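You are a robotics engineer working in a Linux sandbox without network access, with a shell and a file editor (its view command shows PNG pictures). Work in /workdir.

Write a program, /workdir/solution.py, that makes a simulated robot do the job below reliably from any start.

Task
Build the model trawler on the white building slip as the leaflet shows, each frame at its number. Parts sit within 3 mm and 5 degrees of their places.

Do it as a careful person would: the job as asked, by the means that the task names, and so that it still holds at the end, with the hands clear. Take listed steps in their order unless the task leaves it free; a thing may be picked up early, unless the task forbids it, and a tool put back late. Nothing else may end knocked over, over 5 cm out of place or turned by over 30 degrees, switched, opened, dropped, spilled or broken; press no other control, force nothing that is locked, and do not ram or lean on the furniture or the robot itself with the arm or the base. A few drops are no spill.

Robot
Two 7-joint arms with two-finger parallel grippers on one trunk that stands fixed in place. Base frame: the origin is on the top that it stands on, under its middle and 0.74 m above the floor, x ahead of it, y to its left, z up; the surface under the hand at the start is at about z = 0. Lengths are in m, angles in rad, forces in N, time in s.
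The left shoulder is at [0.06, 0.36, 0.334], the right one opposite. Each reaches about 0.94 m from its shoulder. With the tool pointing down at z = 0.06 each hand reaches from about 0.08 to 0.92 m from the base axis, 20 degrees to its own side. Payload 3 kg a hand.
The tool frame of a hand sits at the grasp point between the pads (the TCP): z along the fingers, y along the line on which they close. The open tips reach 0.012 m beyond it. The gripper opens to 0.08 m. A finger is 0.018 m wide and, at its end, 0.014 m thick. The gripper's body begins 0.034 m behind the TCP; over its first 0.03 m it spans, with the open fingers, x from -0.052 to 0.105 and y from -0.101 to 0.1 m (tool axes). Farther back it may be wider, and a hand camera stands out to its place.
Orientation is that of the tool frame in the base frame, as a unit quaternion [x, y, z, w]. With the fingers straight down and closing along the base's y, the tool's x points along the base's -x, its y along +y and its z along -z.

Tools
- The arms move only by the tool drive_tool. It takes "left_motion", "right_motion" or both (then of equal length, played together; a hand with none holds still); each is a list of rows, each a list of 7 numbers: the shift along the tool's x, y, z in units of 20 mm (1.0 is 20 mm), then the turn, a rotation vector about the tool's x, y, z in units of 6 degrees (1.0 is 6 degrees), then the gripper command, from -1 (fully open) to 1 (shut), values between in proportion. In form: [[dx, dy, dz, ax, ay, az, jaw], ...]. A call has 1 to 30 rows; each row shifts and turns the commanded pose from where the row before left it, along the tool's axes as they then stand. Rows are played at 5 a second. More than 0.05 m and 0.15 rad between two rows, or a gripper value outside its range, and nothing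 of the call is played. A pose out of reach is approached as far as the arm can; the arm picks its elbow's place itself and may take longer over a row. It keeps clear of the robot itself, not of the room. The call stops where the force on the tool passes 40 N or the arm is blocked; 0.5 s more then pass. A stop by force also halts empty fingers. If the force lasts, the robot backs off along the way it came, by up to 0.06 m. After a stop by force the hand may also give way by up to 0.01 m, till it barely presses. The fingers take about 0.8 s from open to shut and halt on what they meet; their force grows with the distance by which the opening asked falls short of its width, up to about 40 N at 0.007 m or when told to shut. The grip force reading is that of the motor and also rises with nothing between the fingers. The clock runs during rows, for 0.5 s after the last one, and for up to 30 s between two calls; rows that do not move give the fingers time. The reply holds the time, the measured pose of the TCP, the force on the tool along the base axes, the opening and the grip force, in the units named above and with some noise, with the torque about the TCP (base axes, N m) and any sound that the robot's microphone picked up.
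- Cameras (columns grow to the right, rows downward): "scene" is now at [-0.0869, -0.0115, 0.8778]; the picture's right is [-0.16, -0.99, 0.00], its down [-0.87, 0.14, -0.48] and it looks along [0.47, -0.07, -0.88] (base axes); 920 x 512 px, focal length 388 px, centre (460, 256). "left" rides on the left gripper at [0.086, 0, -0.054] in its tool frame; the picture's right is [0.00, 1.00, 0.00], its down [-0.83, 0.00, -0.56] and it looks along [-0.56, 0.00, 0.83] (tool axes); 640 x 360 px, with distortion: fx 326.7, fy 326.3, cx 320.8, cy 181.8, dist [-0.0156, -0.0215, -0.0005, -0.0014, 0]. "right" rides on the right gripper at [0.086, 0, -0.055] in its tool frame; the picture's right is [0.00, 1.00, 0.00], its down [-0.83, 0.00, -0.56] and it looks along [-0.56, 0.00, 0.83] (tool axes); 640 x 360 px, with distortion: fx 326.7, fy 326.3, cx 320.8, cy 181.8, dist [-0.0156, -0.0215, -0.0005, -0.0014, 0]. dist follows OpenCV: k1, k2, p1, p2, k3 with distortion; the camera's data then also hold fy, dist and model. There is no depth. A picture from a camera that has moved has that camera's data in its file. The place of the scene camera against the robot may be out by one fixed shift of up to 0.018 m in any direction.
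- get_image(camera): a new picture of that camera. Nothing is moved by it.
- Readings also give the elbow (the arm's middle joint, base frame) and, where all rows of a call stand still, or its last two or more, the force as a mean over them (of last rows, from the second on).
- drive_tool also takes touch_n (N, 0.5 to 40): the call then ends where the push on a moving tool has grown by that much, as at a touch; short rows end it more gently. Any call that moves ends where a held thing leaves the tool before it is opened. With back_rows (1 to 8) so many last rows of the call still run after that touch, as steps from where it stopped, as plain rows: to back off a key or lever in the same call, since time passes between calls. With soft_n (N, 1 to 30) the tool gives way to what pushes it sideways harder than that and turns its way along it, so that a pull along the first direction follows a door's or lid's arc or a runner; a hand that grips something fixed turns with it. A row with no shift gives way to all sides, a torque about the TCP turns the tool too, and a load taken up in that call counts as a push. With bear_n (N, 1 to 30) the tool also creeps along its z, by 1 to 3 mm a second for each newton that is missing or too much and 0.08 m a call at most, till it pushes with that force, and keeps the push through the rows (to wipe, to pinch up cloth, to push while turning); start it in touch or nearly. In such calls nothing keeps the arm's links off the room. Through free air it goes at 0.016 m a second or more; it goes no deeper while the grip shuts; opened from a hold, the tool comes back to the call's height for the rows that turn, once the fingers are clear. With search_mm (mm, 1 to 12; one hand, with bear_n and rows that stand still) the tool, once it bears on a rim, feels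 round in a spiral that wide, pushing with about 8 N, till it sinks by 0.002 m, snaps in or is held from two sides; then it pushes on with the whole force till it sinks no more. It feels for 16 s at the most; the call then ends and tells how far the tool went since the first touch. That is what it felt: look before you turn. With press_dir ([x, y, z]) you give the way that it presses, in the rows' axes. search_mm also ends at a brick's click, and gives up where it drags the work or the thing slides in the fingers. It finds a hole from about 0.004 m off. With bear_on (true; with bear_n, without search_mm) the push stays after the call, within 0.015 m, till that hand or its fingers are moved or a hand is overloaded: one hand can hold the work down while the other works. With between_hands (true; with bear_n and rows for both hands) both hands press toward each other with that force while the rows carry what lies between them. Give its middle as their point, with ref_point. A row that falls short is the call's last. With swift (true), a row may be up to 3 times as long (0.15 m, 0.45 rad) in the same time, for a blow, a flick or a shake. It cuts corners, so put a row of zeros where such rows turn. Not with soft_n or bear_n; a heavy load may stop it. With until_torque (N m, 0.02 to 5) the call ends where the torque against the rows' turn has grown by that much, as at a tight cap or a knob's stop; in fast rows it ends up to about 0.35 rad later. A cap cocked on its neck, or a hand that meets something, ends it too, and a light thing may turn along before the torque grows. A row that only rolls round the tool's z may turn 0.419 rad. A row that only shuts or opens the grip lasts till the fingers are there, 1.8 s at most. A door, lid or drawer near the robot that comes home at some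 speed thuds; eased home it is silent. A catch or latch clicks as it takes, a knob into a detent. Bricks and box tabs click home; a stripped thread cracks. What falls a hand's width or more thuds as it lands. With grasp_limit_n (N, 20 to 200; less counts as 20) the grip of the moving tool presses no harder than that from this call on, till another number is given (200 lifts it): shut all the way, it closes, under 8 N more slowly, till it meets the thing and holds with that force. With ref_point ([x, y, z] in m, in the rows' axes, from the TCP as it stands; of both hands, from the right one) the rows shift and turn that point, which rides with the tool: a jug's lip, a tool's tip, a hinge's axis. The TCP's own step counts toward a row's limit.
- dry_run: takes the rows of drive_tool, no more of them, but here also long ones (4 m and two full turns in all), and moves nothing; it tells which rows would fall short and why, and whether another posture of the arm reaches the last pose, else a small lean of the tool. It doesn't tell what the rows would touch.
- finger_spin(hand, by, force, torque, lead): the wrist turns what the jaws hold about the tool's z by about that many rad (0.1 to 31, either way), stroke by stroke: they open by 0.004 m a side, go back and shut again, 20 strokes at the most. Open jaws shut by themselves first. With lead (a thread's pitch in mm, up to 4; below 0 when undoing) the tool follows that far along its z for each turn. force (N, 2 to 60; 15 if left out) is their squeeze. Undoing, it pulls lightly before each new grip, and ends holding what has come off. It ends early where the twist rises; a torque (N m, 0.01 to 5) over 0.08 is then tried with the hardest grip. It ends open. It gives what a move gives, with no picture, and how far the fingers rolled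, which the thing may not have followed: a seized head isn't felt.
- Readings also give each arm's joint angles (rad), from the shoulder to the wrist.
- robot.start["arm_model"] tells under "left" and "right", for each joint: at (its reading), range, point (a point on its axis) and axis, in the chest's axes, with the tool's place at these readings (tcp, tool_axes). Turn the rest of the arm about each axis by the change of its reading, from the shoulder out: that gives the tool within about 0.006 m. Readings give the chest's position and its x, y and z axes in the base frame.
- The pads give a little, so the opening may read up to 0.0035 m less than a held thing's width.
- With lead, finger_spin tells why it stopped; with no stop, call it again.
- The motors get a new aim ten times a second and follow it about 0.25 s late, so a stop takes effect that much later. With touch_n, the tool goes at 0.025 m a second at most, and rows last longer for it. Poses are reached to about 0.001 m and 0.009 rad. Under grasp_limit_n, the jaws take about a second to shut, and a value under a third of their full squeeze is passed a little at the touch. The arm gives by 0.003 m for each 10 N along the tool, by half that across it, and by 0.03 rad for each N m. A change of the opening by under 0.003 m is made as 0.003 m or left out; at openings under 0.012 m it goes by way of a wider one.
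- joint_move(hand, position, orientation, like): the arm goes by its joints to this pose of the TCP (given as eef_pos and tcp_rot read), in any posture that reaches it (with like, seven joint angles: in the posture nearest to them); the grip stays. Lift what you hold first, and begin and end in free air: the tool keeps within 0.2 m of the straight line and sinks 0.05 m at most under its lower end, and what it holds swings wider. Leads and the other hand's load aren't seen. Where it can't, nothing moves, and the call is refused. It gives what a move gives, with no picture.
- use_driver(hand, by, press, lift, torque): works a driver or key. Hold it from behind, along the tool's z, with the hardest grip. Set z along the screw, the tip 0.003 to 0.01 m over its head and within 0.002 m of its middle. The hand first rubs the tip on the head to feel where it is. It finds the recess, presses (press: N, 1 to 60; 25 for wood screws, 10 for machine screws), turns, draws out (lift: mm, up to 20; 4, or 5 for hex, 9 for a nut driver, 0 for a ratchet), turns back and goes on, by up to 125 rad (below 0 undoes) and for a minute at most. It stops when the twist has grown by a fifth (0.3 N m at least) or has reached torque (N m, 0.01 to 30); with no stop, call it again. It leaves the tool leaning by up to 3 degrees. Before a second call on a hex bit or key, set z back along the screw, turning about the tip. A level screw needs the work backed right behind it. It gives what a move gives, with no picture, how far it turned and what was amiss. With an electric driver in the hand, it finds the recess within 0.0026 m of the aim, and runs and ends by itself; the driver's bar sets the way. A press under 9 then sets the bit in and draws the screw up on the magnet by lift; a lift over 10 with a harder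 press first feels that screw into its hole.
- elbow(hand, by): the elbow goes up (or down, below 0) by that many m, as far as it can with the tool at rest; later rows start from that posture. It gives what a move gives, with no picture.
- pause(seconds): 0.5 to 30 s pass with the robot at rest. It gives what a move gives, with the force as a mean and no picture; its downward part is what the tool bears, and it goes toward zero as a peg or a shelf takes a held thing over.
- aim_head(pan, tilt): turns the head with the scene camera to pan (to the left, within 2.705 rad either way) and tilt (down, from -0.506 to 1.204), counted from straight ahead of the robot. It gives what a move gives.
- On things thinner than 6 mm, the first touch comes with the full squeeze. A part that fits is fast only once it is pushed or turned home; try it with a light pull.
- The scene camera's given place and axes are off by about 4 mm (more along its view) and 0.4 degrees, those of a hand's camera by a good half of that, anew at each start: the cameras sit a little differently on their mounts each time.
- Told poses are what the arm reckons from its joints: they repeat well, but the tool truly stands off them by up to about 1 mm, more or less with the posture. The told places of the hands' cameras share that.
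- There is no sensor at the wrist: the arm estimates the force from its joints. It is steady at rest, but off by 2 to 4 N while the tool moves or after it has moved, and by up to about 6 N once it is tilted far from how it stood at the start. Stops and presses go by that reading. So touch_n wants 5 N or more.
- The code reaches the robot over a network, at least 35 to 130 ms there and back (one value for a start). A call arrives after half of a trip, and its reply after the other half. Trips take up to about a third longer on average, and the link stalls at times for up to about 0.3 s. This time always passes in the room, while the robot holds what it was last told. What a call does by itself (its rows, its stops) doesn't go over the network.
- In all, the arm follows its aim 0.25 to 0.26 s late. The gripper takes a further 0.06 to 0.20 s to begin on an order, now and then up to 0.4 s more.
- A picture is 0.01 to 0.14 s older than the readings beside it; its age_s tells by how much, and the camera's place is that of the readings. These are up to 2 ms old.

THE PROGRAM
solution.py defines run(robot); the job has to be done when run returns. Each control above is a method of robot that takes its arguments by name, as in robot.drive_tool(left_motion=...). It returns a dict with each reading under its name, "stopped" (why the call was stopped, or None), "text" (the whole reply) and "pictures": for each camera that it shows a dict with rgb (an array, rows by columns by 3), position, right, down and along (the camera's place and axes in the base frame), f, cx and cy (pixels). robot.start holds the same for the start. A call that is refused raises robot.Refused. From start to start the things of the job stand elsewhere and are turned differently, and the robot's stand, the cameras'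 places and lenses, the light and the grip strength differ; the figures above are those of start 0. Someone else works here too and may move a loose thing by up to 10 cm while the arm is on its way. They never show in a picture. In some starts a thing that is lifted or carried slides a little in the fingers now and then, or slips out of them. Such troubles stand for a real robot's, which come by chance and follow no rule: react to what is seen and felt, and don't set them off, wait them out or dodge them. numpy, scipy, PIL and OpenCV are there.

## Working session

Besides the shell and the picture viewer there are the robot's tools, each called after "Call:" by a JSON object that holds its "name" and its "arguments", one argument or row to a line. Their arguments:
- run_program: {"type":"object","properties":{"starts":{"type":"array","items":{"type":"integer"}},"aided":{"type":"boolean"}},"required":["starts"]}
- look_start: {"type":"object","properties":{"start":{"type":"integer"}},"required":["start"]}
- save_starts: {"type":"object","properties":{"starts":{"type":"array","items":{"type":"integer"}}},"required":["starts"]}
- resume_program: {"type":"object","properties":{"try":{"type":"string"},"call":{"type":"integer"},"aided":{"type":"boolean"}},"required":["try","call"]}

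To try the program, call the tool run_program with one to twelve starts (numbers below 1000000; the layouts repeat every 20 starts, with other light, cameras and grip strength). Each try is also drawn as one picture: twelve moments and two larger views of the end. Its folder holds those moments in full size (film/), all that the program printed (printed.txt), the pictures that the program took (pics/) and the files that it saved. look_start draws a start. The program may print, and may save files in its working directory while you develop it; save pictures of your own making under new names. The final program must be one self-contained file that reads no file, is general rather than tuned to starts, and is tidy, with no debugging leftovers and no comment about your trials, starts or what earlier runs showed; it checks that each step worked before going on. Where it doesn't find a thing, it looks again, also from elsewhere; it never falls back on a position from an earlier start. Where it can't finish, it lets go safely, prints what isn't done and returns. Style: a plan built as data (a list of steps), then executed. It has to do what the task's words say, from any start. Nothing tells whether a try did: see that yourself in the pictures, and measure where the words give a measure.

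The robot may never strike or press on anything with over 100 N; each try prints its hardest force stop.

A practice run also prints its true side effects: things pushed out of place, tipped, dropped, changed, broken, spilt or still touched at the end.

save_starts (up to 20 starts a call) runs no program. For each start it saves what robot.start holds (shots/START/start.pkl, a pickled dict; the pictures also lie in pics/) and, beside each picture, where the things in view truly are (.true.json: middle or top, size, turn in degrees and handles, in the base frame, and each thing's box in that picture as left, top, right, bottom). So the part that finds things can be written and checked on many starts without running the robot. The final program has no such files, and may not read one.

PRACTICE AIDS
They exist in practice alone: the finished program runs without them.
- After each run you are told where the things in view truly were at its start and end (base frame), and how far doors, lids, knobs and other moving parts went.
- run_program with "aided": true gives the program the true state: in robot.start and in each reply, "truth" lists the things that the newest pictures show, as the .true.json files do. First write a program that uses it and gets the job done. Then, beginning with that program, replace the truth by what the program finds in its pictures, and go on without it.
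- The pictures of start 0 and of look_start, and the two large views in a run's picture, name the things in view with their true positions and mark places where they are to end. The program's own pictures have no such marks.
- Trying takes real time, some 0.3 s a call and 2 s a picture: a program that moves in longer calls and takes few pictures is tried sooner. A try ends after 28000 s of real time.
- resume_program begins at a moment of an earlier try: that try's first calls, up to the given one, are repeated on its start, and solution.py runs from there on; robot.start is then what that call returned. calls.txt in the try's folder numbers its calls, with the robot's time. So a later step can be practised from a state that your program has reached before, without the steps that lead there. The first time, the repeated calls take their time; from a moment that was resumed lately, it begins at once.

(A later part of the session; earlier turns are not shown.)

```bash
cd /workdir/dev && cat src/00_head.py src/10_shapes.py src/40_arm.py
```

```text
"""Builds the model trawler on its slip with two arms and their hand cameras.

Lengths are in mm, angles in degrees unless said otherwise, poses are 4x4
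matrices. Boat axes: x to the bow, y to port, z up from the top of the slip.
"""
import itertools
import math
from dataclasses import dataclass, field, replace
from functools import cached_property

import cv2
import numpy as np
from scipy.ndimage import gaussian_filter1d, maximum_filter1d
from scipy.spatial.distance import cdist
from scipy.spatial.transform import Rotation

RNG = np.random.default_rng(0)
EX, EY, EZ = np.eye(3)
DOWN = np.diag([-1.0, 1.0, -1.0])


class Trouble(Exception):
    """Something did not work; the step may be tried again."""


class Blocked(Trouble):
    """A step cannot be done now; other steps may clear its way."""


# ---------------------------------------------------------------- geometry

def pose(p=(0, 0, 0), R=np.eye(3)):
    T = np.eye(4)
    T[:3, :3], T[:3, 3] = R, p
    return T


def poses(p, R):
    T = np.tile(np.eye(4), (len(p), 1, 1))
    T[:, :3, :3], T[:, :3, 3] = R, p
    return T


def rot(axis, angle):
    return Rotation.from_rotvec(np.asarray(axis, float) * math.radians(angle)).as_matrix()


def rotvec(R):
    return np.degrees(Rotation.from_matrix(R).as_rotvec())


def from_rotvec(v):
    return Rotation.from_rotvec(np.radians(v)).as_matrix()


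def inv(T):
    return pose(-T[:3, :3].T @ T[:3, 3], T[:3, :3].T)


def apply(T, points):
    return np.asarray(points, float) @ T[:3, :3].T + T[:3, 3]


def apply_each(many, points):
    return points @ many[:, :3, :3].transpose(0, 2, 1) + many[:, None, :3, 3]


def shifted(T, by):
    T = T.copy()
    T[..., :3, 3] += by
    return T


def turned(T, R, about):
    return pose(about, R) @ pose(-about) @ T


def turn_onto(a, b):
    """The least rotation that takes one direction into another."""
    return Rotation.align_vectors([b], [a])[0].as_matrix()


def wrap(angle):
    return (angle + 180) % 360 - 180


def nudge(x):
    """The pose for three shifts and a rotation vector."""
    return pose(x[:3], from_rotvec(x[3:]))


def gap(A, B):
    """Distance and angle between two poses."""
    return np.linalg.norm(A[:3, 3] - B[:3, 3]), np.linalg.norm(rotvec(A[:3, :3] @ B[:3, :3].T))


def unit(v):
    return v / (np.linalg.norm(v, axis=-1, keepdims=True) + 1e-12)


def tool_down(yaw, pitch=0.0):
    """Tool axes; at yaw 0 the camera is on the robot's side, and pitch raises it."""
    return rot(EZ, yaw) @ rot(EY, pitch) @ DOWN


# ------------------------------------------------------------------ shapes

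# A paint's tints (log red/green, log blue/green) run from pale to full, with a scatter around that line.
# Its log brightness against white lies between the last two numbers.
PAINTS = {
    "mat": ((-0.22, 0.18), (-0.30, 0.22), 0.025, -1.5, -0.5),
    "white": ((0.01, -0.04), (-0.01, 0.03), 0.025, -0.8, 0.1),
    "wood": ((0.09, -0.15), (0.16, -0.33), 0.025, -1.6, -0.1),
    "deck": ((0.17, -0.22), (0.24, -0.38), 0.025, -1.5, -0.3),
    "brown": ((0.17, -0.01), (0.42, -0.24), 0.035, -2.2, -0.5),
    "spar": ((0.27, -0.31), (0.38, -0.54), 0.030, -1.5, -0.8),
    "navy": ((-0.30, 0.21), (-0.52, 0.29), 0.025, -1.7, -0.7),
    "brass": ((0.14, -0.40), (0.22, -0.78), 0.030, -1.3, -0.2),
    "glass": ((-0.03, 0.02), (-0.20, 0.16), 0.025, -1.6, -1.0),
    "door": ((0.08, -0.06), (0.20, -0.14), 0.025, -1.8, -1.1),
    "black": ((0.00, 0.00), (-0.04, 0.06), 0.025, -2.2, -0.9),
    "red": ((0.30, 0.00), (1.05, -0.11), 0.035, -1.3, -0.3),
    "orange": ((0.26, -0.20), (0.50, -0.85), 0.045, -1.0, -0.1),
    "yellow": ((0.06, -0.42), (0.12, -1.30), 0.025, -1.3, -0.1),
    "green": ((-0.15, -0.14), (-0.57, -0.60), 0.040, -1.3, -0.3),
    "blue": ((-0.27, 0.28), (-0.64, 0.45), 0.025, -1.1, -0.2),
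    "purple": ((0.09, 0.20), (0.40, 0.70), 0.035, -1.1, -0.2),
}
PAINT_NO = {name: i for i, name in enumerate(PAINTS)}
UNKNOWN = PAINT_NO[None] = len(PAINTS)
LABELS = ("red", "orange", "yellow", "green", "blue", "purple", "black")


def rect(a0, a1, b0, b1):
    return [(a0, b0), (a1, b0), (a1, b1), (a0, b1)]


def circle(a, b, radius, n=16):
    return [(a + radius * math.cos(t), b + radius * math.sin(t)) for t in np.arange(n) * 2 * math.pi / n]


def mirrored(half, axis):
    """Closes an outline of which one half is given."""
    half = np.array(half, float)
    other = half[::-1].copy()
    other[:, axis] *= -1
    return np.vstack([half, other])


def lifted(outline, axis, level):
    return np.insert(np.array(outline, float), axis, level, axis=1)


def area_vector(corners):
    return np.cross(corners, np.roll(corners, -1, 0)).sum(0) / 2


class Shape:
    """A rigid thing as painted flat faces with their edges."""

    def __init__(self):
        self.faces, self.edges, self.solid = [], [], []

    def _face(self, corners, outward, paint, solid):
        normal = unit(area_vector(corners))
        self.faces.append((corners, normal * np.sign(normal @ outward), PAINT_NO[paint]))
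        self.solid.append(solid)
        return len(self.faces) - 1

    def loft(self, low, high, paint):
        """The solid between two outlines with matching corners."""
        up = unit(area_vector(low))
        if up @ (high[0] - low[0]) < 0:
            low, high, up = low[::-1], high[::-1], -up
        bottom, top = self._face(low, -up, paint, True), self._face(high, up, paint, True)
        pairs = list(zip(range(len(low)), np.roll(range(len(low)), -1)))
        sides = [self._face(np.array([low[i], low[j], high[j], high[i]]),
                            np.cross(low[j] - low[i], up), paint, True) for i, j in pairs]
        for i, j in pairs:
            self.edges += [(low[i], low[j], bottom, sides[i]), (high[i], high[j], top, sides[i]),
                           (low[j], high[j], sides[i], sides[j])]
        return self

    def prism(self, outline, axis, low, high, paint):
        return self.loft(lifted(outline, axis, low), lifted(outline, axis, high), paint)

    def box(self, x0, x1, y0, y1, z0, z1, paint):
        return self.prism(rect(x0, x1, y0, y1), 2, z0, z1, paint)

    def patch(self, outline, axis, level, side, paint):
        """A sticker, window or hole on a face that looks along side * axis."""
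        corners = lifted(outline, axis, level + 0.05 * side)
        face = self._face(corners, side * np.eye(3)[axis], paint, False)
        self.edges += [(a, b, face, face) for a, b in zip(corners, np.roll(corners, -1, 0))]
        return self

    @cached_property
    def table(self):
        """Corners, each face's first corner, normals, edge ends, edge faces and which edges are sharp."""
        corners = np.vstack([f[0] for f in self.faces])
        starts = np.cumsum([0] + [len(f[0]) for f in self.faces])
        normals = np.array([f[1] for f in self.faces])
        ends = np.array([e[:2] for e in self.edges])
        sides = np.array([e[2:] for e in self.edges])
        sharp = (sides[:, 0] == sides[:, 1]) | ((normals[sides[:, 0]] * normals[sides[:, 1]]).sum(1) < 0.75)
        return corners, starts, normals, ends, sides, sharp

    @cached_property
    def outline(self):
        """Points along the solid's edges."""
        points = np.vstack([a + np.linspace(0, 1, 2 + int(np.linalg.norm(b - a) / 6))[:, None] * (b - a)
                            for a, b, face, _ in self.edges if self.solid[face]])
        return points[np.unique(np.floor(points / 3.9), axis=0, return_index=True)[1]]

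    @cached_property
    def middle(self):
        return (self.outline.min(0) + self.outline.max(0)) / 2

    @cached_property
    def balance(self):
        """The centroid of the surface, which lies close to the centre of mass."""
        fans = np.array([(normal @ np.cross(a - corners[0], b - corners[0]) * np.sign(normal @ area_vector(corners)),
                          *(corners[0] + a + b) / 3)
                         for corners, normal, _ in itertools.compress(self.faces, self.solid)
                         for a, b in zip(corners[1:], corners[2:])])
        return np.average(fans[:, 1:], axis=0, weights=fans[:, 0])

    @cached_property
    def radius(self):
        return np.linalg.norm(self.outline - self.middle, axis=1).max()

    @cached_property
    def dabs(self):
        """Sample points of the painted surface with normals, paints and weights; small faces and rare paints count more."""
        rows = []
        for i, (corners, normal, paint) in enumerate(self.faces):
            area = np.linalg.norm(area_vector(corners))
            if paint == UNKNOWN or area < 1:
                continue
            points = grid_over(corners, normal)
            points = points[lies_on(points, corners, normal)]
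            share = area / max(len(points), 1)
            for j, (other, other_normal, _) in enumerate(self.faces):
                if j != i and (self.solid[i] or j > i and not self.solid[j]) and abs(normal @ other_normal) > 0.999:
                    points = points[~lies_on(points, other, other_normal)]
            rows += [(*p, *normal, paint, share, share / math.sqrt(max(area, 100))) for p in points]
        rows = np.array(rows)
        paints, areas, chances = rows[:, 6].astype(int), rows[:, 7], rows[:, 8]
        chances /= np.sqrt(np.bincount(paints, chances))[paints]
        weights = areas / chances / np.sqrt(np.bincount(paints, areas))[paints]
        pick = np.searchsorted(np.cumsum(chances) / chances.sum(), (np.arange(180) + 0.5) / 180)
        return rows[pick, :3], rows[pick, 3:6], paints[pick], weights[pick] / weights[pick].sum()


def flat_outline(corners, normal):
    """A face's corners in its own plane, with the plane's axes."""
    along = unit(corners[1] - corners[0])
    axes = np.array([along, np.cross(normal, along)])
    return ((corners - corners[0]) @ axes.T).astype(np.float32), axes


def grid_over(corners, normal, count=233):
    """Evenly spread points over the rectangle around a face."""
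    outline, axes = flat_outline(corners, normal)
    shares = np.c_[(np.arange(count) + 0.5) / count, np.arange(count) * 0.618034 % 1]
    return (outline.min(0) + shares * np.ptp(outline, axis=0)) @ axes + corners[0]


def lies_on(points, corners, normal):
    outline, axes = flat_outline(corners, normal)
    on = np.abs((points - corners[0]) @ normal) < 0.2
    on[on] = [cv2.pointPolygonTest(outline, p, False) > 0 for p in ((points[on] - corners[0]) @ axes.T).tolist()]
    return on


STATIONS = [-110 + 40 * k for k in range(7)]
TABS = (-130, -10, 30, 150)
PLUG, HATCH, SOCKET = -50.8, 65.0, 113.3
FUNNEL = -41.4  # from the plug
SHEER = 60.0    # height of the tops of keel, frames and stringers over the slip
PLAY = 0.4      # clearance on each side of a joint
SLOT = 2 + PLAY
FRAMES = ((34, 36, 4.0), (43, 44, 4.0), (50, 48, 4.0), (54, 48, 4.0), (47, 48, 4.0), (38, 48, 3.0), (22, 46, 2.3))


def board_shape():
    return Shape().box(-380, 380, -180, 180, -10, 0, None).patch(rect(-380, 380, -180, 180), 2, 0, 1, "mat")


def leaflet_shape():
    """The sheet, facing -x, with its two large pictures of the boat. Origin: the middle of its foot."""
    s = Shape().box(0, 3, -210, 210, 0, 300, None)
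    s.patch([(-24, 38), (-24, 62), (-45, 71), (-104, 79), (-150, 70), (-196, 50), (-150, 29), (-104, 21), (-45, 28)],
            0, 0, -1, "deck")
    s.patch([(148, 77), (135, 85), (95, 77), (60, 58), (48, 46), (75, 47), (135, 68)], 0, 0, -1, "deck")
    return s.patch(rect(-85, -63, 39, 61), 0, -0.1, -1, "navy").patch(rect(-145, -124, 40, 60), 0, -0.1, -1, "navy")


def slip_shape():
    s = Shape().box(-170, 170, -45, 45, -16, 0, "white").box(-147.5, 147.5, -8.8, 8.8, 0, 10, "white")
    s.patch(rect(-140.5, 140.5, -SLOT, SLOT), 2, 10, 1, None)
    for x, label in zip(STATIONS, LABELS):
        s.patch(circle(x, -33, 7.4), 2, 0, 1, label)
    return s


def keel_shape():
    """Origin: the middle of the top edge."""
    cuts = [(x, [(SLOT, 0), (SLOT, -24), (-SLOT, -24), (-SLOT, 0)]) for x in STATIONS]
    cuts += [(x, [(5, 0), (5, 5.5), (3.5, 7), (-3.5, 7), (-5, 5.5), (-5, 0)]) for x in TABS]
    top = [(x + dx, z) for x, cut in sorted(cuts, reverse=True) for dx, z in cut]
    outline = [(-140, -60), (140, -60), (140, -48), (160, -30), (175, 0)] + top + [(-140, 0)]
    return Shape().prism(outline, 1, -2, 2, "wood")


def frame_shape(k):
    """Origin: the middle of the top edge."""
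    half, height, power = FRAMES[k]
    side = [(half * math.sin(t) ** (2 / power), -height * math.cos(t) ** (2 / power))
            for t in np.radians([3, 10, 22, 35, 48, 60, 72, 83])]
    notch = [(23.9, 0), (23.9, -10), (18.1, -10), (18.1, 0)] if k < 6 else []
    s = Shape().prism(mirrored([(SLOT, -24), (SLOT, -height)] + side + [(half, 0)] + notch, 0), 0, -2, 2, "wood")
    s.patch(rect(-2, 2, -16, 16), 2, 0, 1, LABELS[k])
    for face in (-1, 1):
        s.patch(circle(0, -11, 7.5), 0, 2 * face, face, LABELS[k])
    return s


def stringer_shape():
    """Origin: its centre."""
    return Shape().box(-112.5, 112.5, -2.5, 2.5, -5, 5, "brown")


def deck_shape(half_outline, tabs, origin):
    s = Shape().prism(mirrored(half_outline, 1) - (origin, 0), 2, 0, 4, "deck")
    for x in tabs:
        s.patch(rect(x - origin - 5 - PLAY, x - origin + 5 + PLAY, -SLOT, SLOT), 2, 4, 1, None)
    return s


def aft_deck_shape():
    """Origin: the underside below the plug for the wheelhouse."""
    s = deck_shape([(-143, 22), (-110, 37), (-70, 45.5), (-30, 52), (9.2, 53.7)], TABS[:2], PLUG)
    s.box(-57.4, 22.8, -20, 20, 4, 18, "white").prism(circle(FUNNEL, 0, 8), 2, 18, 42.5, "navy")
    s.box(-11.8, 11.8, -10, 10, 18, 23.5, "wood")
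    return s.loft(lifted(rect(-11.8, 11.8, -10, 10), 2, 23.5), lifted(rect(-10.3, 10.3, -8.5, 8.5), 2, 25), "wood")


def fore_deck_shape():
    """Origin: the underside below the hatch."""
    s = deck_shape([(11, 54.8), (50, 50), (90, 41), (130, 26), (178, 3)], TABS[2:], HATCH)
    s.box(-19, 19, -18, 18, 4, 18.5, "navy").prism(circle(SOCKET - HATCH, 0, 8), 2, 4, 20, "wood")
    return s.patch(circle(SOCKET - HATCH, 0, 5.4), 2, 20, 1, None)


def wheelhouse_shape():
    """Origin: 17 mm above the middle of its foot."""
    s = Shape().box(-18, 18, -18, 18, -17, 13, "white").box(-21, 21, -20, 20, 13, 15.7, "navy")
    s.prism(circle(10, 0, 2.6, 8), 2, 15.7, 20.7, "brass").patch(rect(-12.5, 12.5, -10.5, 10.5), 2, -17, -1, None)
    for y in (-11.2, 0, 11.2):
        s.patch(rect(y - 4.5, y + 4.5, -0.3, 9.5), 0, 18, 1, "glass")
    for side in (-1, 1):
        s.patch(rect(1.2, 14, -0.3, 9.5), 1, 18 * side, side, "glass")
        s.patch(rect(-14, -3, -14, 9.5), 1, 18 * side, side, "door")
    return s


def mast_shape():
    """Origin: 62 mm above its foot."""
    s = Shape()
    profile = [(-0.5, 4, "spar"), (15.5, 4, "spar"), (16, 5, "spar"), (52, 5, "spar"), (84.5, 3.5, "white"),
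               (85, 4.3, "white"), (89, 4.3, "white"), (91.5, 2.2, None)]
    for (z0, r0, paint), (z1, r1, _) in zip(profile, profile[1:]):
        s.loft(lifted(circle(0, 0, r0), 2, z0 - 62), lifted(circle(0, 0, r1), 2, z1 - 62), paint)
    return s


def finger_shape():
    """What the camera sees of the finger on the tool's +y side, its pad at y = 0."""
    s = Shape().box(-9.5, 9.5, 0, 9, -7, 9.5, "black").box(-9.5, 9.5, 9, 14.5, -7, 9.5, None)
    s.loft(lifted(rect(-10, 10, 1, 16), 2, -5), lifted(rect(-11, 11, 1, 27), 2, -22), None)
    return s.box(-11, 11, 1, 28, -36, -22, None)


def blocks(*boxes, paint="wood"):
    s = Shape()
    for box in boxes:
        s.box(*box, paint)
    return s


FINGER = finger_shape()
KEEL_STAND = blocks(*[(x - 10, x + 10, y - 3, y + 3, -60, -46) for x in (-80, 80) for y in (-5.5, 5.5)])
FRAME_STAND = blocks((-12, -SLOT, -2, 2, -50, -10), (SLOT, 12, -2, 2, -50, -10), (-SLOT, SLOT, -2, 2, -50, -24))
STRINGER_STAND = blocks(*[(x - 6, x + 6, y - 2.5, y + 2.5, -10, 1) for x in (-79, 79) for y in (-5.7, 5.7)])
MAST_STAND = blocks((-11, 11, -11, 11, -62, -48))


@dataclass(eq=False)
class Thing:
    shape: Shape
    pose: np.ndarray = None


def fingers_at(tool, opening):
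    return [Thing(FINGER, tool @ pose(R=rot(EZ, turn)) @ pose((0, opening / 2, 0))) for turn in (0, 180)]


# -------------------------------------------------------------- kinematics

def turns(axes, angles):
    return Rotation.from_rotvec(axes * angles[:, None]).as_matrix()


class Arm:
    """The joint model of one arm. Joint angles are in rad; its methods work on many postures at once."""

    EASY = np.array([0, 0.3, 0, 2.1, 0, 0.75, 0])

    def __init__(self, model, chest):
        self.zero = np.array(model["at"])
        self.low, self.high = np.array(model["range"]).T + [[0.05], [-0.05]]
        self.low[3] = 0.75  # keeps the elbow from stretching out
        self.axes = unit(np.array(model["axis"]) @ chest[:3, :3].T)
        self.points = apply(chest, np.array(model["point"]) * 1000)
        tool_axes = Rotation.from_matrix(np.array(model["tool_axes"]).T).as_matrix()
        self.tool = chest @ pose(np.array(model["tcp"]) * 1000, tool_axes)
        self.shoulder = self.points[1]

    def forward(self, q):
        """Tool poses, joint axes and joint places."""
        R, t = np.tile(np.eye(3), (len(q), 1, 1)), np.zeros((len(q), 3))
        axes, points = [], []
        for i in range(7):
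            axes.append(R @ self.axes[i])
            points.append(R @ self.points[i] + t)
            turn = turns(axes[i], q[:, i] - self.zero[i])
            R, t = turn @ R, np.einsum("nij,nj->ni", turn, t - points[i]) + points[i]
        return poses(t, R) @ self.tool, np.stack(axes, 1), np.stack(points, 1)

    def _seed(self, goals):
        q = np.tile(self.EASY, (len(goals), 1))
        wrist = goals[:, :3, 3] - 210 * goals[:, :3, 2] - self.shoulder
        q[:, 0] = np.arctan2(wrist[:, 1], wrist[:, 0]) * self.axes[0, 2]
        tool, axes, _ = self.forward(q)
        turn = Rotation.from_matrix(goals[:, :3, :3] @ tool[:, :3, :3].transpose(0, 2, 1)).as_quat()
        twist = 2 * np.arctan2((turn[:, :3] * axes[:, 6]).sum(1), turn[:, 3])
        middle = (self.low[6] + self.high[6]) / 2
        q[:, 6] = (twist - middle + math.pi) % (2 * math.pi) - math.pi + middle
        return q

    def solve(self, goals, seeds=None):
        """Postures for tool poses and their strain, which is infinite where a pose is not reached."""
        goals = np.reshape(goals, (-1, 4, 4))
        q = self._seed(goals) if seeds is None else np.reshape(seeds, (-1, 7)).copy()
        ease = np.array([0, 0, 20, 0, 4, 0, 0])
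        for _ in range(25):
            tool, axes, points = self.forward(q)
            turn = Rotation.from_matrix(goals[:, :3, :3] @ tool[:, :3, :3].transpose(0, 2, 1)).as_rotvec()
            error = np.c_[goals[:, :3, 3] - tool[:, :3, 3], 300 * turn]
            J = np.concatenate([np.cross(axes, tool[:, None, :3, 3] - points), 300 * axes], 2)
            excess = q - np.clip(q, self.low, self.high)
            stiffness = 30 + ease + 1e6 * (excess != 0)
            step = np.linalg.solve(J @ J.transpose(0, 2, 1) + stiffness[:, None] * np.eye(7),
                                   J @ error[..., None] - (ease * q + 1e6 * excess)[..., None])[..., 0]
            q += step / np.maximum(1, np.abs(step).max(1, keepdims=True) / 0.35)
        tight = np.maximum(0, 1 - np.minimum(q - self.low, self.high - q) / 0.2)
        strain = q[:, 2] ** 2 + 0.2 * q[:, 4] ** 2 + (tight ** 2).sum(1) + np.maximum(1.9 - q[:, 3], 0)
        reached = (np.linalg.norm(error, axis=1) < 1.5) & (np.abs(excess).max(1) < 0.01)
        return q, np.where(reached, strain, np.inf)
```

```bash
cd /workdir/dev && cat src/50_hand.py src/60_parts.py
```

```text
# ------------------------------------------------------------------ motion

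def shell(xs, ys, zs, pitch):
    """Points on a box (tool axes): all over its end at zs[0], and rings at the other levels."""
    x, y = np.meshgrid(*(np.linspace(a, b, 1 + math.ceil((b - a) / pitch)) for a, b in (xs, ys)))
    rim = np.isin(x, xs) | np.isin(y, ys)
    return np.vstack([np.c_[x[m], y[m], np.full(m.sum(), z)] for z, m in zip(zs, [rim | True] + [rim] * len(zs))])


TIP = 12.5
FINGER_BOXES = [((-9, 9), (0, 14), (TIP, 6, 0, -7), 4), ((-10, 10), (1, 19), (-8, -19), 5),
                ((-11, 11), (1, 27), (-20, -34), 5)]
BODY_BOXES = [((-22, 22), (-102, 102), (-34, -49), 11), ((-31, 31), (-102, 102), (-50, -75, -100), 13),
              ((-52, -30), (-17, 17), (-44, -83), 11), ((72, 108), (-14, 14), (-48, -82), 10),
              ((30, 72), (-14, 14), (-55, -82), 10), ((-45, 45), (-45, 45), (-110, -155, -200), 23)]
FINGER_POINTS, BODY_POINTS = (np.vstack([shell(*box) for box in boxes]) for boxes in (FINGER_BOXES, BODY_BOXES))
BODY = blocks(*[(*xs, *ys, min(zs), max(zs)) for xs, ys, zs, _ in BODY_BOXES], paint=None)
LENS_PLACE, LENS_AXIS = np.array([86, 0, -54]), unit(np.array([-0.56, 0, 0.83]))
WIDE_OPEN = 80.0
HEADROOM = 18.0     # kept under the hand and its load before they travel


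def finger_points(opening):
    one = FINGER_POINTS + opening / 2 * EY
    return np.vstack([one, one * (1, -1, 1)])


def room_by_gripper(points, opening):
    """How far each set of points (tool axes) stays from the gripper."""
    folded = np.stack([points[..., 0], np.abs(points[..., 1]) - opening / 2, points[..., 2]], -1)
    rooms = []
    for boxes, places in ((BODY_BOXES, points), (FINGER_BOXES, folded)):
        for box in boxes:
            low, high = np.array([(min(span), max(span)) for span in box[:3]]).T
            rooms.append(np.maximum(low - places, places - high).max(-1).min(-1))
    return np.min(rooms, axis=0)


class Relief(Lens):
    """The heights of the known things, one pixel a mm, and the bounds of the free room."""

    FAR = 1e6

    def __init__(self, things, bounds, floor=0.0):
        super().__init__(pose((400, 0, self.FAR), np.diag([1.0, -1, -1])), (self.FAR,) * 2, (500, 850), (1000, 1700))
        nearness = self.render(things)[0]
        self.grown = {0: np.maximum(self.FAR - 1 / np.maximum(nearness, 1e-9), floor)}
        self.bounds = bounds

    def heights(self, points, margin=0):
        if margin not in self.grown:
            grow = cv2.dilate if margin > 0 else cv2.erode
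            self.grown[margin] = grow(self.grown[0], np.ones((2 * abs(margin) + 1,) * 2, np.uint8))
        return self.grown[margin][self.index((points[..., :2] - self.told[:2, 3]) * (1, -1) + self.centre)]

    def room(self, points, margin=0):
        """How far each set of points could sink before it meets something that is within the margin sideways."""
        return (points[..., 2] - self.heights(points, margin)).min(-1)

    def room_aside(self, points):
        low, high = self.bounds
        return np.minimum(points[..., :2] - low, high - points[..., :2]).min((-1, -2))

    def room_for_arm(self, tools, joints):
        """The distances of gripper, wrist and elbow from the bounds, the things and the robot's own feet.

        What hangs above the work is never seen, so the arm may only rise high close to the robot.
        """
        body, elbow, wrist = apply_each(tools, BODY_POINTS[::3]), joints[:, 3:4], joints[:, 5:]
        overhead = np.maximum(665 - wrist[..., 2], 430 - wrist[..., 0]).min(1)
        feet = np.linalg.norm(np.abs(body[..., :2]) - np.abs(joints[:, :1, :2]), axis=2)
        feet = (feet - np.interp(body[..., 2], (130, 190, 260), (76, 88, 120))).min(1)
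        return np.array([self.room_aside(body), self.room_aside(elbow) - 85, self.room_aside(wrist) - 60,
                         self.room(wrist, 50) - 70, overhead, feet])


class Rig:
    """The robot with its latest readings."""

    def __init__(self, robot):
        self.robot, self.readings = robot, robot.start
        self.hands = [Hand(self, "left", 1), Hand(self, "right", -1)]

    def call(self, control, **arguments):
        try:
            self.readings = getattr(self.robot, control)(**arguments)
        except self.robot.Refused as refusal:
            raise Trouble(f"{control} was refused: {refusal}") from refusal
        return self.readings["stopped"]


class Hand:
    def __init__(self, rig, name, side):
        self.rig, self.name, self.side = rig, name, side
        start = rig.readings
        chest = pose(np.array(start["chest position"]) * 1000, np.array(start["chest axes"]).T)
        self.arm, self.camera = Arm(start["arm_model"][name], chest), Camera()
        self.home = pose(self.arm.shoulder + (270, -10 * side, 305), tool_down(-90 * side))
        self.aim, self.asked = self.pose, WIDE_OPEN
        self.load = self.held = self.width = None   # the held part, its pose in tool axes, its thickness

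    @property
    def other(self):
        return next(hand for hand in self.rig.hands if hand is not self)

    def reading(self, key):
        return np.array(self.rig.readings[f"{self.name}_{key}"], float)

    @property
    def pose(self):
        return pose(self.reading("eef_pos") * 1000, Rotation.from_quat(self.reading("tcp_rot")).as_matrix())

    @property
    def posture(self):
        return self.reading("joint angles")

    @property
    def opening(self):
        return float(self.reading("width")) * 1000

    @property
    def at_home(self):
        return gap(self.pose, self.home)[0] < 20

    @property
    def points(self):
        """Gripper and load in tool axes, with room for a load that is held off its balance to swing down."""
        points = [BODY_POINTS, finger_points(self.opening)[::2]]
        if self.load:
            load, up = apply(self.held, self.load.shape.outline), self.pose[2, :3]
            lever = abs(np.cross(apply(self.held, self.load.shape.balance), up)[1])
            points += [load, load[::2] - min(1.5 * lever, 25) * up]
        return np.vstack(points)

    def hold(self, part, held, width):
        self.load, self.held, self.width = part, held, width
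        part.pose, part.sure = self.pose @ held, True

    def _arrived(self, goal, stopped, may_stop):
        distance, angle = gap(self.pose, goal)
        short = bool(stopped) or distance > 4 or angle > 3
        self.aim = self.pose if short else goal
        if self.load:
            self.load.pose = self.pose @ self.held
            if self.opening < 0.5 * self.width or "left the tool" in str(stopped):
                self.load.sure = False
                part, self.load = self.load, None
                raise Trouble(f"the {part.name} slipped out of the fingers")
        if short and not may_stop:
            raise Trouble(f"the {self.name} hand did not arrive: {stopped or 'it fell short'}")
        return not short

    def _drive(self, rows, **feel):
        rows = [[*map(float, row), 1 - self.asked / 40] for row in rows]
        return self.rig.call("drive_tool", **{f"{self.name}_motion": rows}, **feel)

    def glide(self, *legs, touch=None):
        """Moves in straight legs, each a goal and a pace in mm a row; tells whether it arrived."""
        rows, here = [], self.aim
        for goal, pace in legs:
            shift, turn = goal[:3, 3] - here[:3, 3], rotvec(here[:3, :3].T @ goal[:3, :3])
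            count = math.ceil(max(np.linalg.norm(shift) / pace, np.linalg.norm(turn) / min(pace / 2, 6), 1))
            count = min(count, 30 // len(legs))
            rows += [np.r_[shift @ here[:3, :3] @ from_rotvec(turn * i / count) / 20, turn / 6] / count
                     for i in range(count)]
            here = goal
        return self._arrived(here, self._drive(rows, **({"touch_n": touch} if touch else {})), touch)

    def feel_around(self, width, direction):
        """Presses lightly along the direction and spirals till the load sinks; then goes on to the next touch."""
        stopped = self._drive(np.zeros((2, 6)), bear_n=6, search_mm=width,
                              press_dir=(direction @ self.aim[:3, :3]).tolist())
        self._arrived(self.pose, stopped, True)
        self.glide((shifted(self.aim, -1.5 * direction), 1.5))
        self.glide((shifted(self.aim, 30 * direction), 1.5), touch=5)

    def grip(self, *openings):
        for self.asked in openings:
            if self._drive(np.zeros((1, 6))):
                self.aim = self.pose

    def _balls(self, postures):
        """Centres and radii of balls that cover the forearm, the gripper and its load."""
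        tools, _, joints = self.arm.forward(postures)
        forearm, points = np.linspace(joints[:, 3], joints[:, 5], 7, axis=1), self.points[::11]
        return np.hstack([forearm, apply_each(tools, points)]), np.r_[np.full(7, 60), np.full(len(points), 12)]

    def clearance(self, postures, relief):
        """How much room there is in each posture, one row for each kind of obstacle."""
        tools, _, joints = self.arm.forward(postures)
        rooms = [relief.room(apply_each(tools, self.points), 8), *relief.room_for_arm(tools, joints)]
        if not self.other.at_home:
            (mine, radii), ((yours,), more) = self._balls(postures), self.other._balls(self.other.posture[None])
            rooms.append([(cdist(centres, yours) - radii[:, None] - more).min() for centres in mine])
        return np.array(rooms)

    def _routes(self, start, end):
        """Lists of postures that lead from start to end, the most direct first."""
        yield [end]
        ends = self.arm.forward(np.array([start, end]))[0][:, :3, 3]
        detours = itertools.product((0, -50, 50, -110, 110), (0, -120, 120), (0, 40, 90, 150, 220))
        for detour, shares in itertools.product(sorted(detours, key=np.linalg.norm), ([0.5], [0.25, 0.75], [0, 0.5, 1])):
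            shares = np.array(shares)[:, None]
            seeds = start + shares * (end - start)
            stops = self.arm.forward(seeds)[0]
            places = ends[0] + shares * (ends[1] - ends[0]) + detour
            outward = (places - self.arm.shoulder) * (1, 1, 0)
            stops[:, :3, 3] = places + unit(outward) * np.maximum(315 - np.linalg.norm(outward, axis=1), 0)[:, None]
            postures, strain = self.arm.solve(stops, seeds)
            if np.isfinite(strain).all():
                yield [*postures, end]

    def rise_clear(self, relief):
        lack = HEADROOM - relief.room(apply(self.pose, self.points), 12)
        if lack > 5:
            self.glide((shifted(self.aim, lack * EZ), 10))

    def travel(self, goal, relief):
        """Goes to the goal by the joints, on a way that is clear of the relief."""
        self.rise_clear(relief)
        start, ((end,), (strain,)) = self.posture, self.arm.solve(goal)
        if not np.isfinite(strain):
            raise Trouble(f"the {self.name} hand cannot reach {goal[:3, 3].round()}")
        wanted = np.minimum(8, self.clearance(np.array([start, end]), relief).min(1) - 2)
        least_lack, way = 7, None
        for route in self._routes(start, end):
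            legs = [np.linspace(a, b, 3 + int(np.abs(b - a).max() / 0.03)) for a, b in zip([start] + route, route)]
            lack = (wanted - self.clearance(np.vstack(legs), relief).min(1)).max()
            if lack < least_lack:
                least_lack, way = lack, legs
            if lack <= 0:
                break
        if not way:
            raise Trouble(f"the {self.name} hand has no clear way")
        for leg in way:
            self._swing(leg, goal if leg is way[-1] else self.arm.forward(leg[-1:])[0][0])

    def _swing(self, postures, goal):
        """Goes through the postures by the joints, or by rows where the robot refuses that."""
        try:
            stopped = self.rig.call("joint_move", hand=self.name, position=(goal[:3, 3] / 1000).tolist(),
                                    orientation=Rotation.from_matrix(goal[:3, :3]).as_quat().tolist(),
                                    like=postures[-1].tolist())
        except Trouble:
            for stop in [*self.arm.forward(postures)[0][8:-1:8], goal]:
                self.glide((stop, 20))
        else:
            self._arrived(goal, stopped, False)

    def snap(self):
        picture = self.rig.robot.get_image(camera=self.name)["pictures"][self.name]
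        return View(picture, self.camera, self.pose, self.opening)


# ------------------------------------------------------------------- parts

@dataclass
class Grasp:
    tool: np.ndarray    # pose of the tool in the part's axes
    width: float
    cost: float
    grounded: bool = False  # the fingertips have to reach right down to what the part lies on


def pinches(sites, closing, width, tilts, approach=-EZ):
    """Grasps at the sites (place, cost), both ways round and leaning about the closing axis.

    Those cost less that lean little and have the camera over the part.
    """
    grasps = []
    for (place, cost), way, tilt in itertools.product(sites, (1, -1), tilts):
        y, z = way * closing, rot(closing, tilt) @ approach
        x = np.cross(y, z)
        blind = x[:2] @ place[:2] > 9
        grasps.append(Grasp(pose(place, np.c_[x, y, z]), width, cost + abs(tilt) / 25 + 0.5 * blind))
    return grasps


def all_round(sites, width, tilts):
    """Grasps on something round that stands upright."""
    return [grasp for yaw in range(0, 180, 30) for grasp in pinches(sites, rot(EZ, yaw) @ EY, width, tilts)]


def by_the_tips(sites, closing, width, depth, tilts, down=-EZ):
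    """Grasps whose fingertips end `depth` beyond the sites."""
    grasps = []
    for (place, cost), tilt in itertools.product(sites, tilts):
        reach = TIP * math.cos(math.radians(tilt)) + 9 * abs(math.sin(math.radians(tilt)))
        grasps += pinches([(place + (depth - reach) * down, cost)], closing, width, [tilt], down)
    return grasps


def off_the_ground(places, closing, width, normal, depth, tilts):
    """Grasps on a part that lies on either of two faces, which are `depth` from the places; the first is best."""
    sites = [(place, math.dist(place, places[0]) / 30) for place in places]
    return [replace(grasp, grounded=True) for down in (normal, -normal)
            for grasp in by_the_tips(sites, closing, width, depth - 1.5, tilts, down)]


def by_the_rim(places, normal, centre):
    """Grasps on the faces of a plate that point from the places towards its centre."""
    return [grasp for place in places
            for grasp in pinches([(place, 1)], normal, 4, either_way(0, 25, 50), unit(np.subtract(centre, place)))]


def askew(grasps):
    """Grasps turned a little out of line; the part turns into line as the fingers shut."""
    return [replace(grasp, tool=grasp.tool @ pose(R=rot(axis, angle)), cost=grasp.cost + abs(angle) / 10)
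            for grasp in grasps for axis in (EZ, EX) for angle in either_way(11, 22)]


def either_way(*angles):
    return sorted({sign * angle for angle in angles for sign in (1, -1)}, key=abs)


@dataclass(eq=False)
class Part(Thing):
    name: str = ""
    seat: np.ndarray = None     # its pose in the boat's axes
    entry: float = 0.0          # how far it slides down into its seat
    grasps: list = None         # those with which it can be seated
    holds: list = None          # others, for when it has fallen over
    rests: list = None          # the ways it can lie; the first is upright
    twins: tuple = (0,)         # turns about its own z that leave it the same
    mix_ups: tuple = ()         # moves that leave it nearly the same
    stand: Shape = None         # what holds it upright in the kit
    perch: float = 0.0          # how high that stand holds it over the board
    onto: Thing = None          # the deck that carries it
    sturdy: bool = False        # it stays put in the fingers while they feel for the seat
    leads: tuple = ()           # poses at which it may have been glimpsed
    sure: bool = False          # its pose is known and nothing has happened to it since
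    placed: bool = False

    def off(self, T):
        """How far it lies from a pose, whichever way round."""
        return min(apart(self.shape, self.pose @ pose(R=rot(EZ, angle)), T) for angle in self.twins)

    def is_at(self, T):
        shift = math.dist(apply(self.pose, self.shape.middle), apply(T, self.shape.middle))
        return shift < 2.5 and self.off(T) < 2.5 + self.shape.radius / 40


UPRIGHT = [np.eye(3)] * 2
ON_SIDE, ON_FACE = ([rot(axis, 90), rot(axis, -90)] for axis in (EX, EY))
LEANS, STEEP_LEANS = either_way(0, 8, 16, 26), either_way(0, 10, 20, 32, 45, 58)


def make_keel():
    sites = [((x, 0, -12), abs(x - 8) / 35) for x in (8, -25, 45, -55, 75)]
    return Part(keel_shape(), name="keel", seat=pose((0, 0, SHEER)), entry=10, rests=UPRIGHT + ON_SIDE,
                grasps=pinches(sites, EY, 4, either_way(0, 10, 25, 40)),
                holds=off_the_ground([(x, 0, -30) for x in (10, -50, 70)], EZ, 60, EY, 2, either_way(0, 15))
                + by_the_rim([(8, 0, -52), (-132, 0, -12), (155, 0, -10)], EY, (8, 0, -30)),
                mix_ups=(pose((20, 0, 0), rot(EZ, 180)),), stand=KEEL_STAND, sturdy=True)


def make_frame(k):
    half, height, _ = FRAMES[k]
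    sites = [((0, y, z), abs(y) / 20 + abs(z + 5) / 10)
             for y in either_way(14, 17, 20, 30) for z in (-2, -5) if abs(y) < half - 1]
    places = [(0, y, -height / 2) for y in either_way(0, 10, 20, 30) if abs(y) < 0.62 * half]
    rim = [(0, 0, -4), (0, 12, 4 - height), (0, -12, 4 - height)] + [(0, y, -12) for y in either_way(half - 4)]
    holds = off_the_ground(places, EZ, height, EX, 2, either_way(0, 10, 20, 35)) + by_the_rim(rim, EX, places[0])
    if half < 35:
        holds += off_the_ground([(0, 0, -9)], EY, 2 * half, EX, 2, either_way(0, 10, 20, 35))
    return Part(frame_shape(k), name=f"frame {k + 1}", seat=pose((STATIONS[k], 0, SHEER)), entry=height,
                grasps=pinches(sites, EX, 4, either_way(0, 12, 24, 36, 48)),
                holds=holds, rests=UPRIGHT + ON_FACE,
                twins=(0, 180), stand=FRAME_STAND, perch=50 - height, sturdy=True)


def make_stringer(side, y):
    sites = [((x, 0, 0), abs(x) / 12) for x in either_way(0, 4, 36)]
    return Part(stringer_shape(), name=f"{side} stringer", seat=pose((-10, y, SHEER - 5)), entry=10,
                grasps=by_the_tips(sites, EY, 5, 4.5, either_way(0, 10, 18)),
                holds=off_the_ground([(x, 0, 0) for x in either_way(0, 25, 45)], EZ, 10, EY, 2.5, either_way(0, 15)),
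                rests=UPRIGHT + ON_SIDE, twins=(0, 180), stand=STRINGER_STAND, perch=5)


DECK_RESTS = 2 * UPRIGHT + [rot(EX, angle) for angle in (45, -45, 85, -85, 140, -140, 180)]


def make_aft_deck():
    funnel = all_round([((FUNNEL, 0, 39), 0.5), ((FUNNEL, 0, 45), 1.2)], 16, LEANS)
    holds = by_the_rim([(0, 42, 2), (0, -42, 2), (54, 0, 2), (-86, 0, 2)], EZ, (0, 0, 2))
    return Part(aft_deck_shape(), name="aft deck", seat=pose((PLUG, 0, SHEER)), entry=7, rests=DECK_RESTS,
                grasps=pinches([((-4, 0, 19), 0)], EY, 40, LEANS) + funnel,
                holds=holds + all_round([((FUNNEL, 0, 38), 0.5)], 16, either_way(45, 65)))


def make_fore_deck():
    holds = by_the_rim([(0, 40, 2), (0, -40, 2), (-48, 0, 2), (80, 0, 2)], EZ, (8, 0, 2))
    holds += pinches([((0, 0, 20), 0)], EX, 38, either_way(40, 55)) + pinches([((0, 0, 20), 0)], EY, 36, either_way(40))
    return Part(fore_deck_shape(), name="fore deck", seat=pose((HATCH, 0, SHEER)), entry=7, rests=DECK_RESTS,
                grasps=pinches([((6, 0, 19), 0), ((6, 0, 22), 0.3)], EY, 36, LEANS)
                + pinches([((0, 0, 21), 0.3)], EX, 38, LEANS), holds=holds)


def make_wheelhouse(deck):
    sites = [((0, 0, 14), 0), ((0, 0, 18), 0.6), ((0, 0, 21.2), 2)]
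    sites += [((x, y, 14), 0.8) for x, y in ((8, 0), (-8, 0), (0, 8), (0, -8))]
    holds = [grasp for closing, side in ((EX, EY), (EY, EX)) for down in (EZ, side, -side)
             for grasp in pinches([(-9 * down - 6 * EZ, 0)], closing, 36, either_way(0, 20, 40), down)]
    return Part(wheelhouse_shape(), name="wheelhouse", seat=pose((PLUG, 0, SHEER + 35)), entry=7,
                grasps=pinches([s for s in sites if not s[0][1]], EY, 40, STEEP_LEANS)
                + pinches([s for s in sites if not s[0][0]], EX, 42, STEEP_LEANS), holds=holds,
                rests=2 * UPRIGHT + [rot(a, t) for a in (EX, EY) for t in (86, -86)] + [rot(EY, 171)],
                mix_ups=tuple(pose(R=rot(EZ, angle)) for angle in (90, 180, 270)), onto=deck)


def make_mast(deck):
    holds = [grasp for yaw in range(0, 180, 30) for grasp in
             off_the_ground([(0, 0, z) for z in (-36, -26)], rot(EZ, yaw) @ EX, 10, rot(EZ, yaw) @ EY, 5,
                            either_way(0, 20))]
    return Part(mast_shape(), name="mast", seat=pose((SOCKET, 0, SHEER + 66)), entry=16, rests=UPRIGHT + ON_SIDE,
                grasps=all_round([((0, 0, -1), 0), ((0, 0, 8), 1.2)], 9, STEEP_LEANS), holds=holds,
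                twins=tuple(range(0, 360, 30)), stand=MAST_STAND, onto=deck)


def make_kit():
    """The parts by the steps of the leaflet; within a step their order is free."""
    aft_deck, fore_deck = make_aft_deck(), make_fore_deck()
    return [[make_keel()], [make_frame(k) for k in range(len(FRAMES))],
            [make_stringer("port", 21), make_stringer("starboard", -21)], [aft_deck, fore_deck],
            [make_wheelhouse(aft_deck)], [make_mast(fore_deck)]]
```

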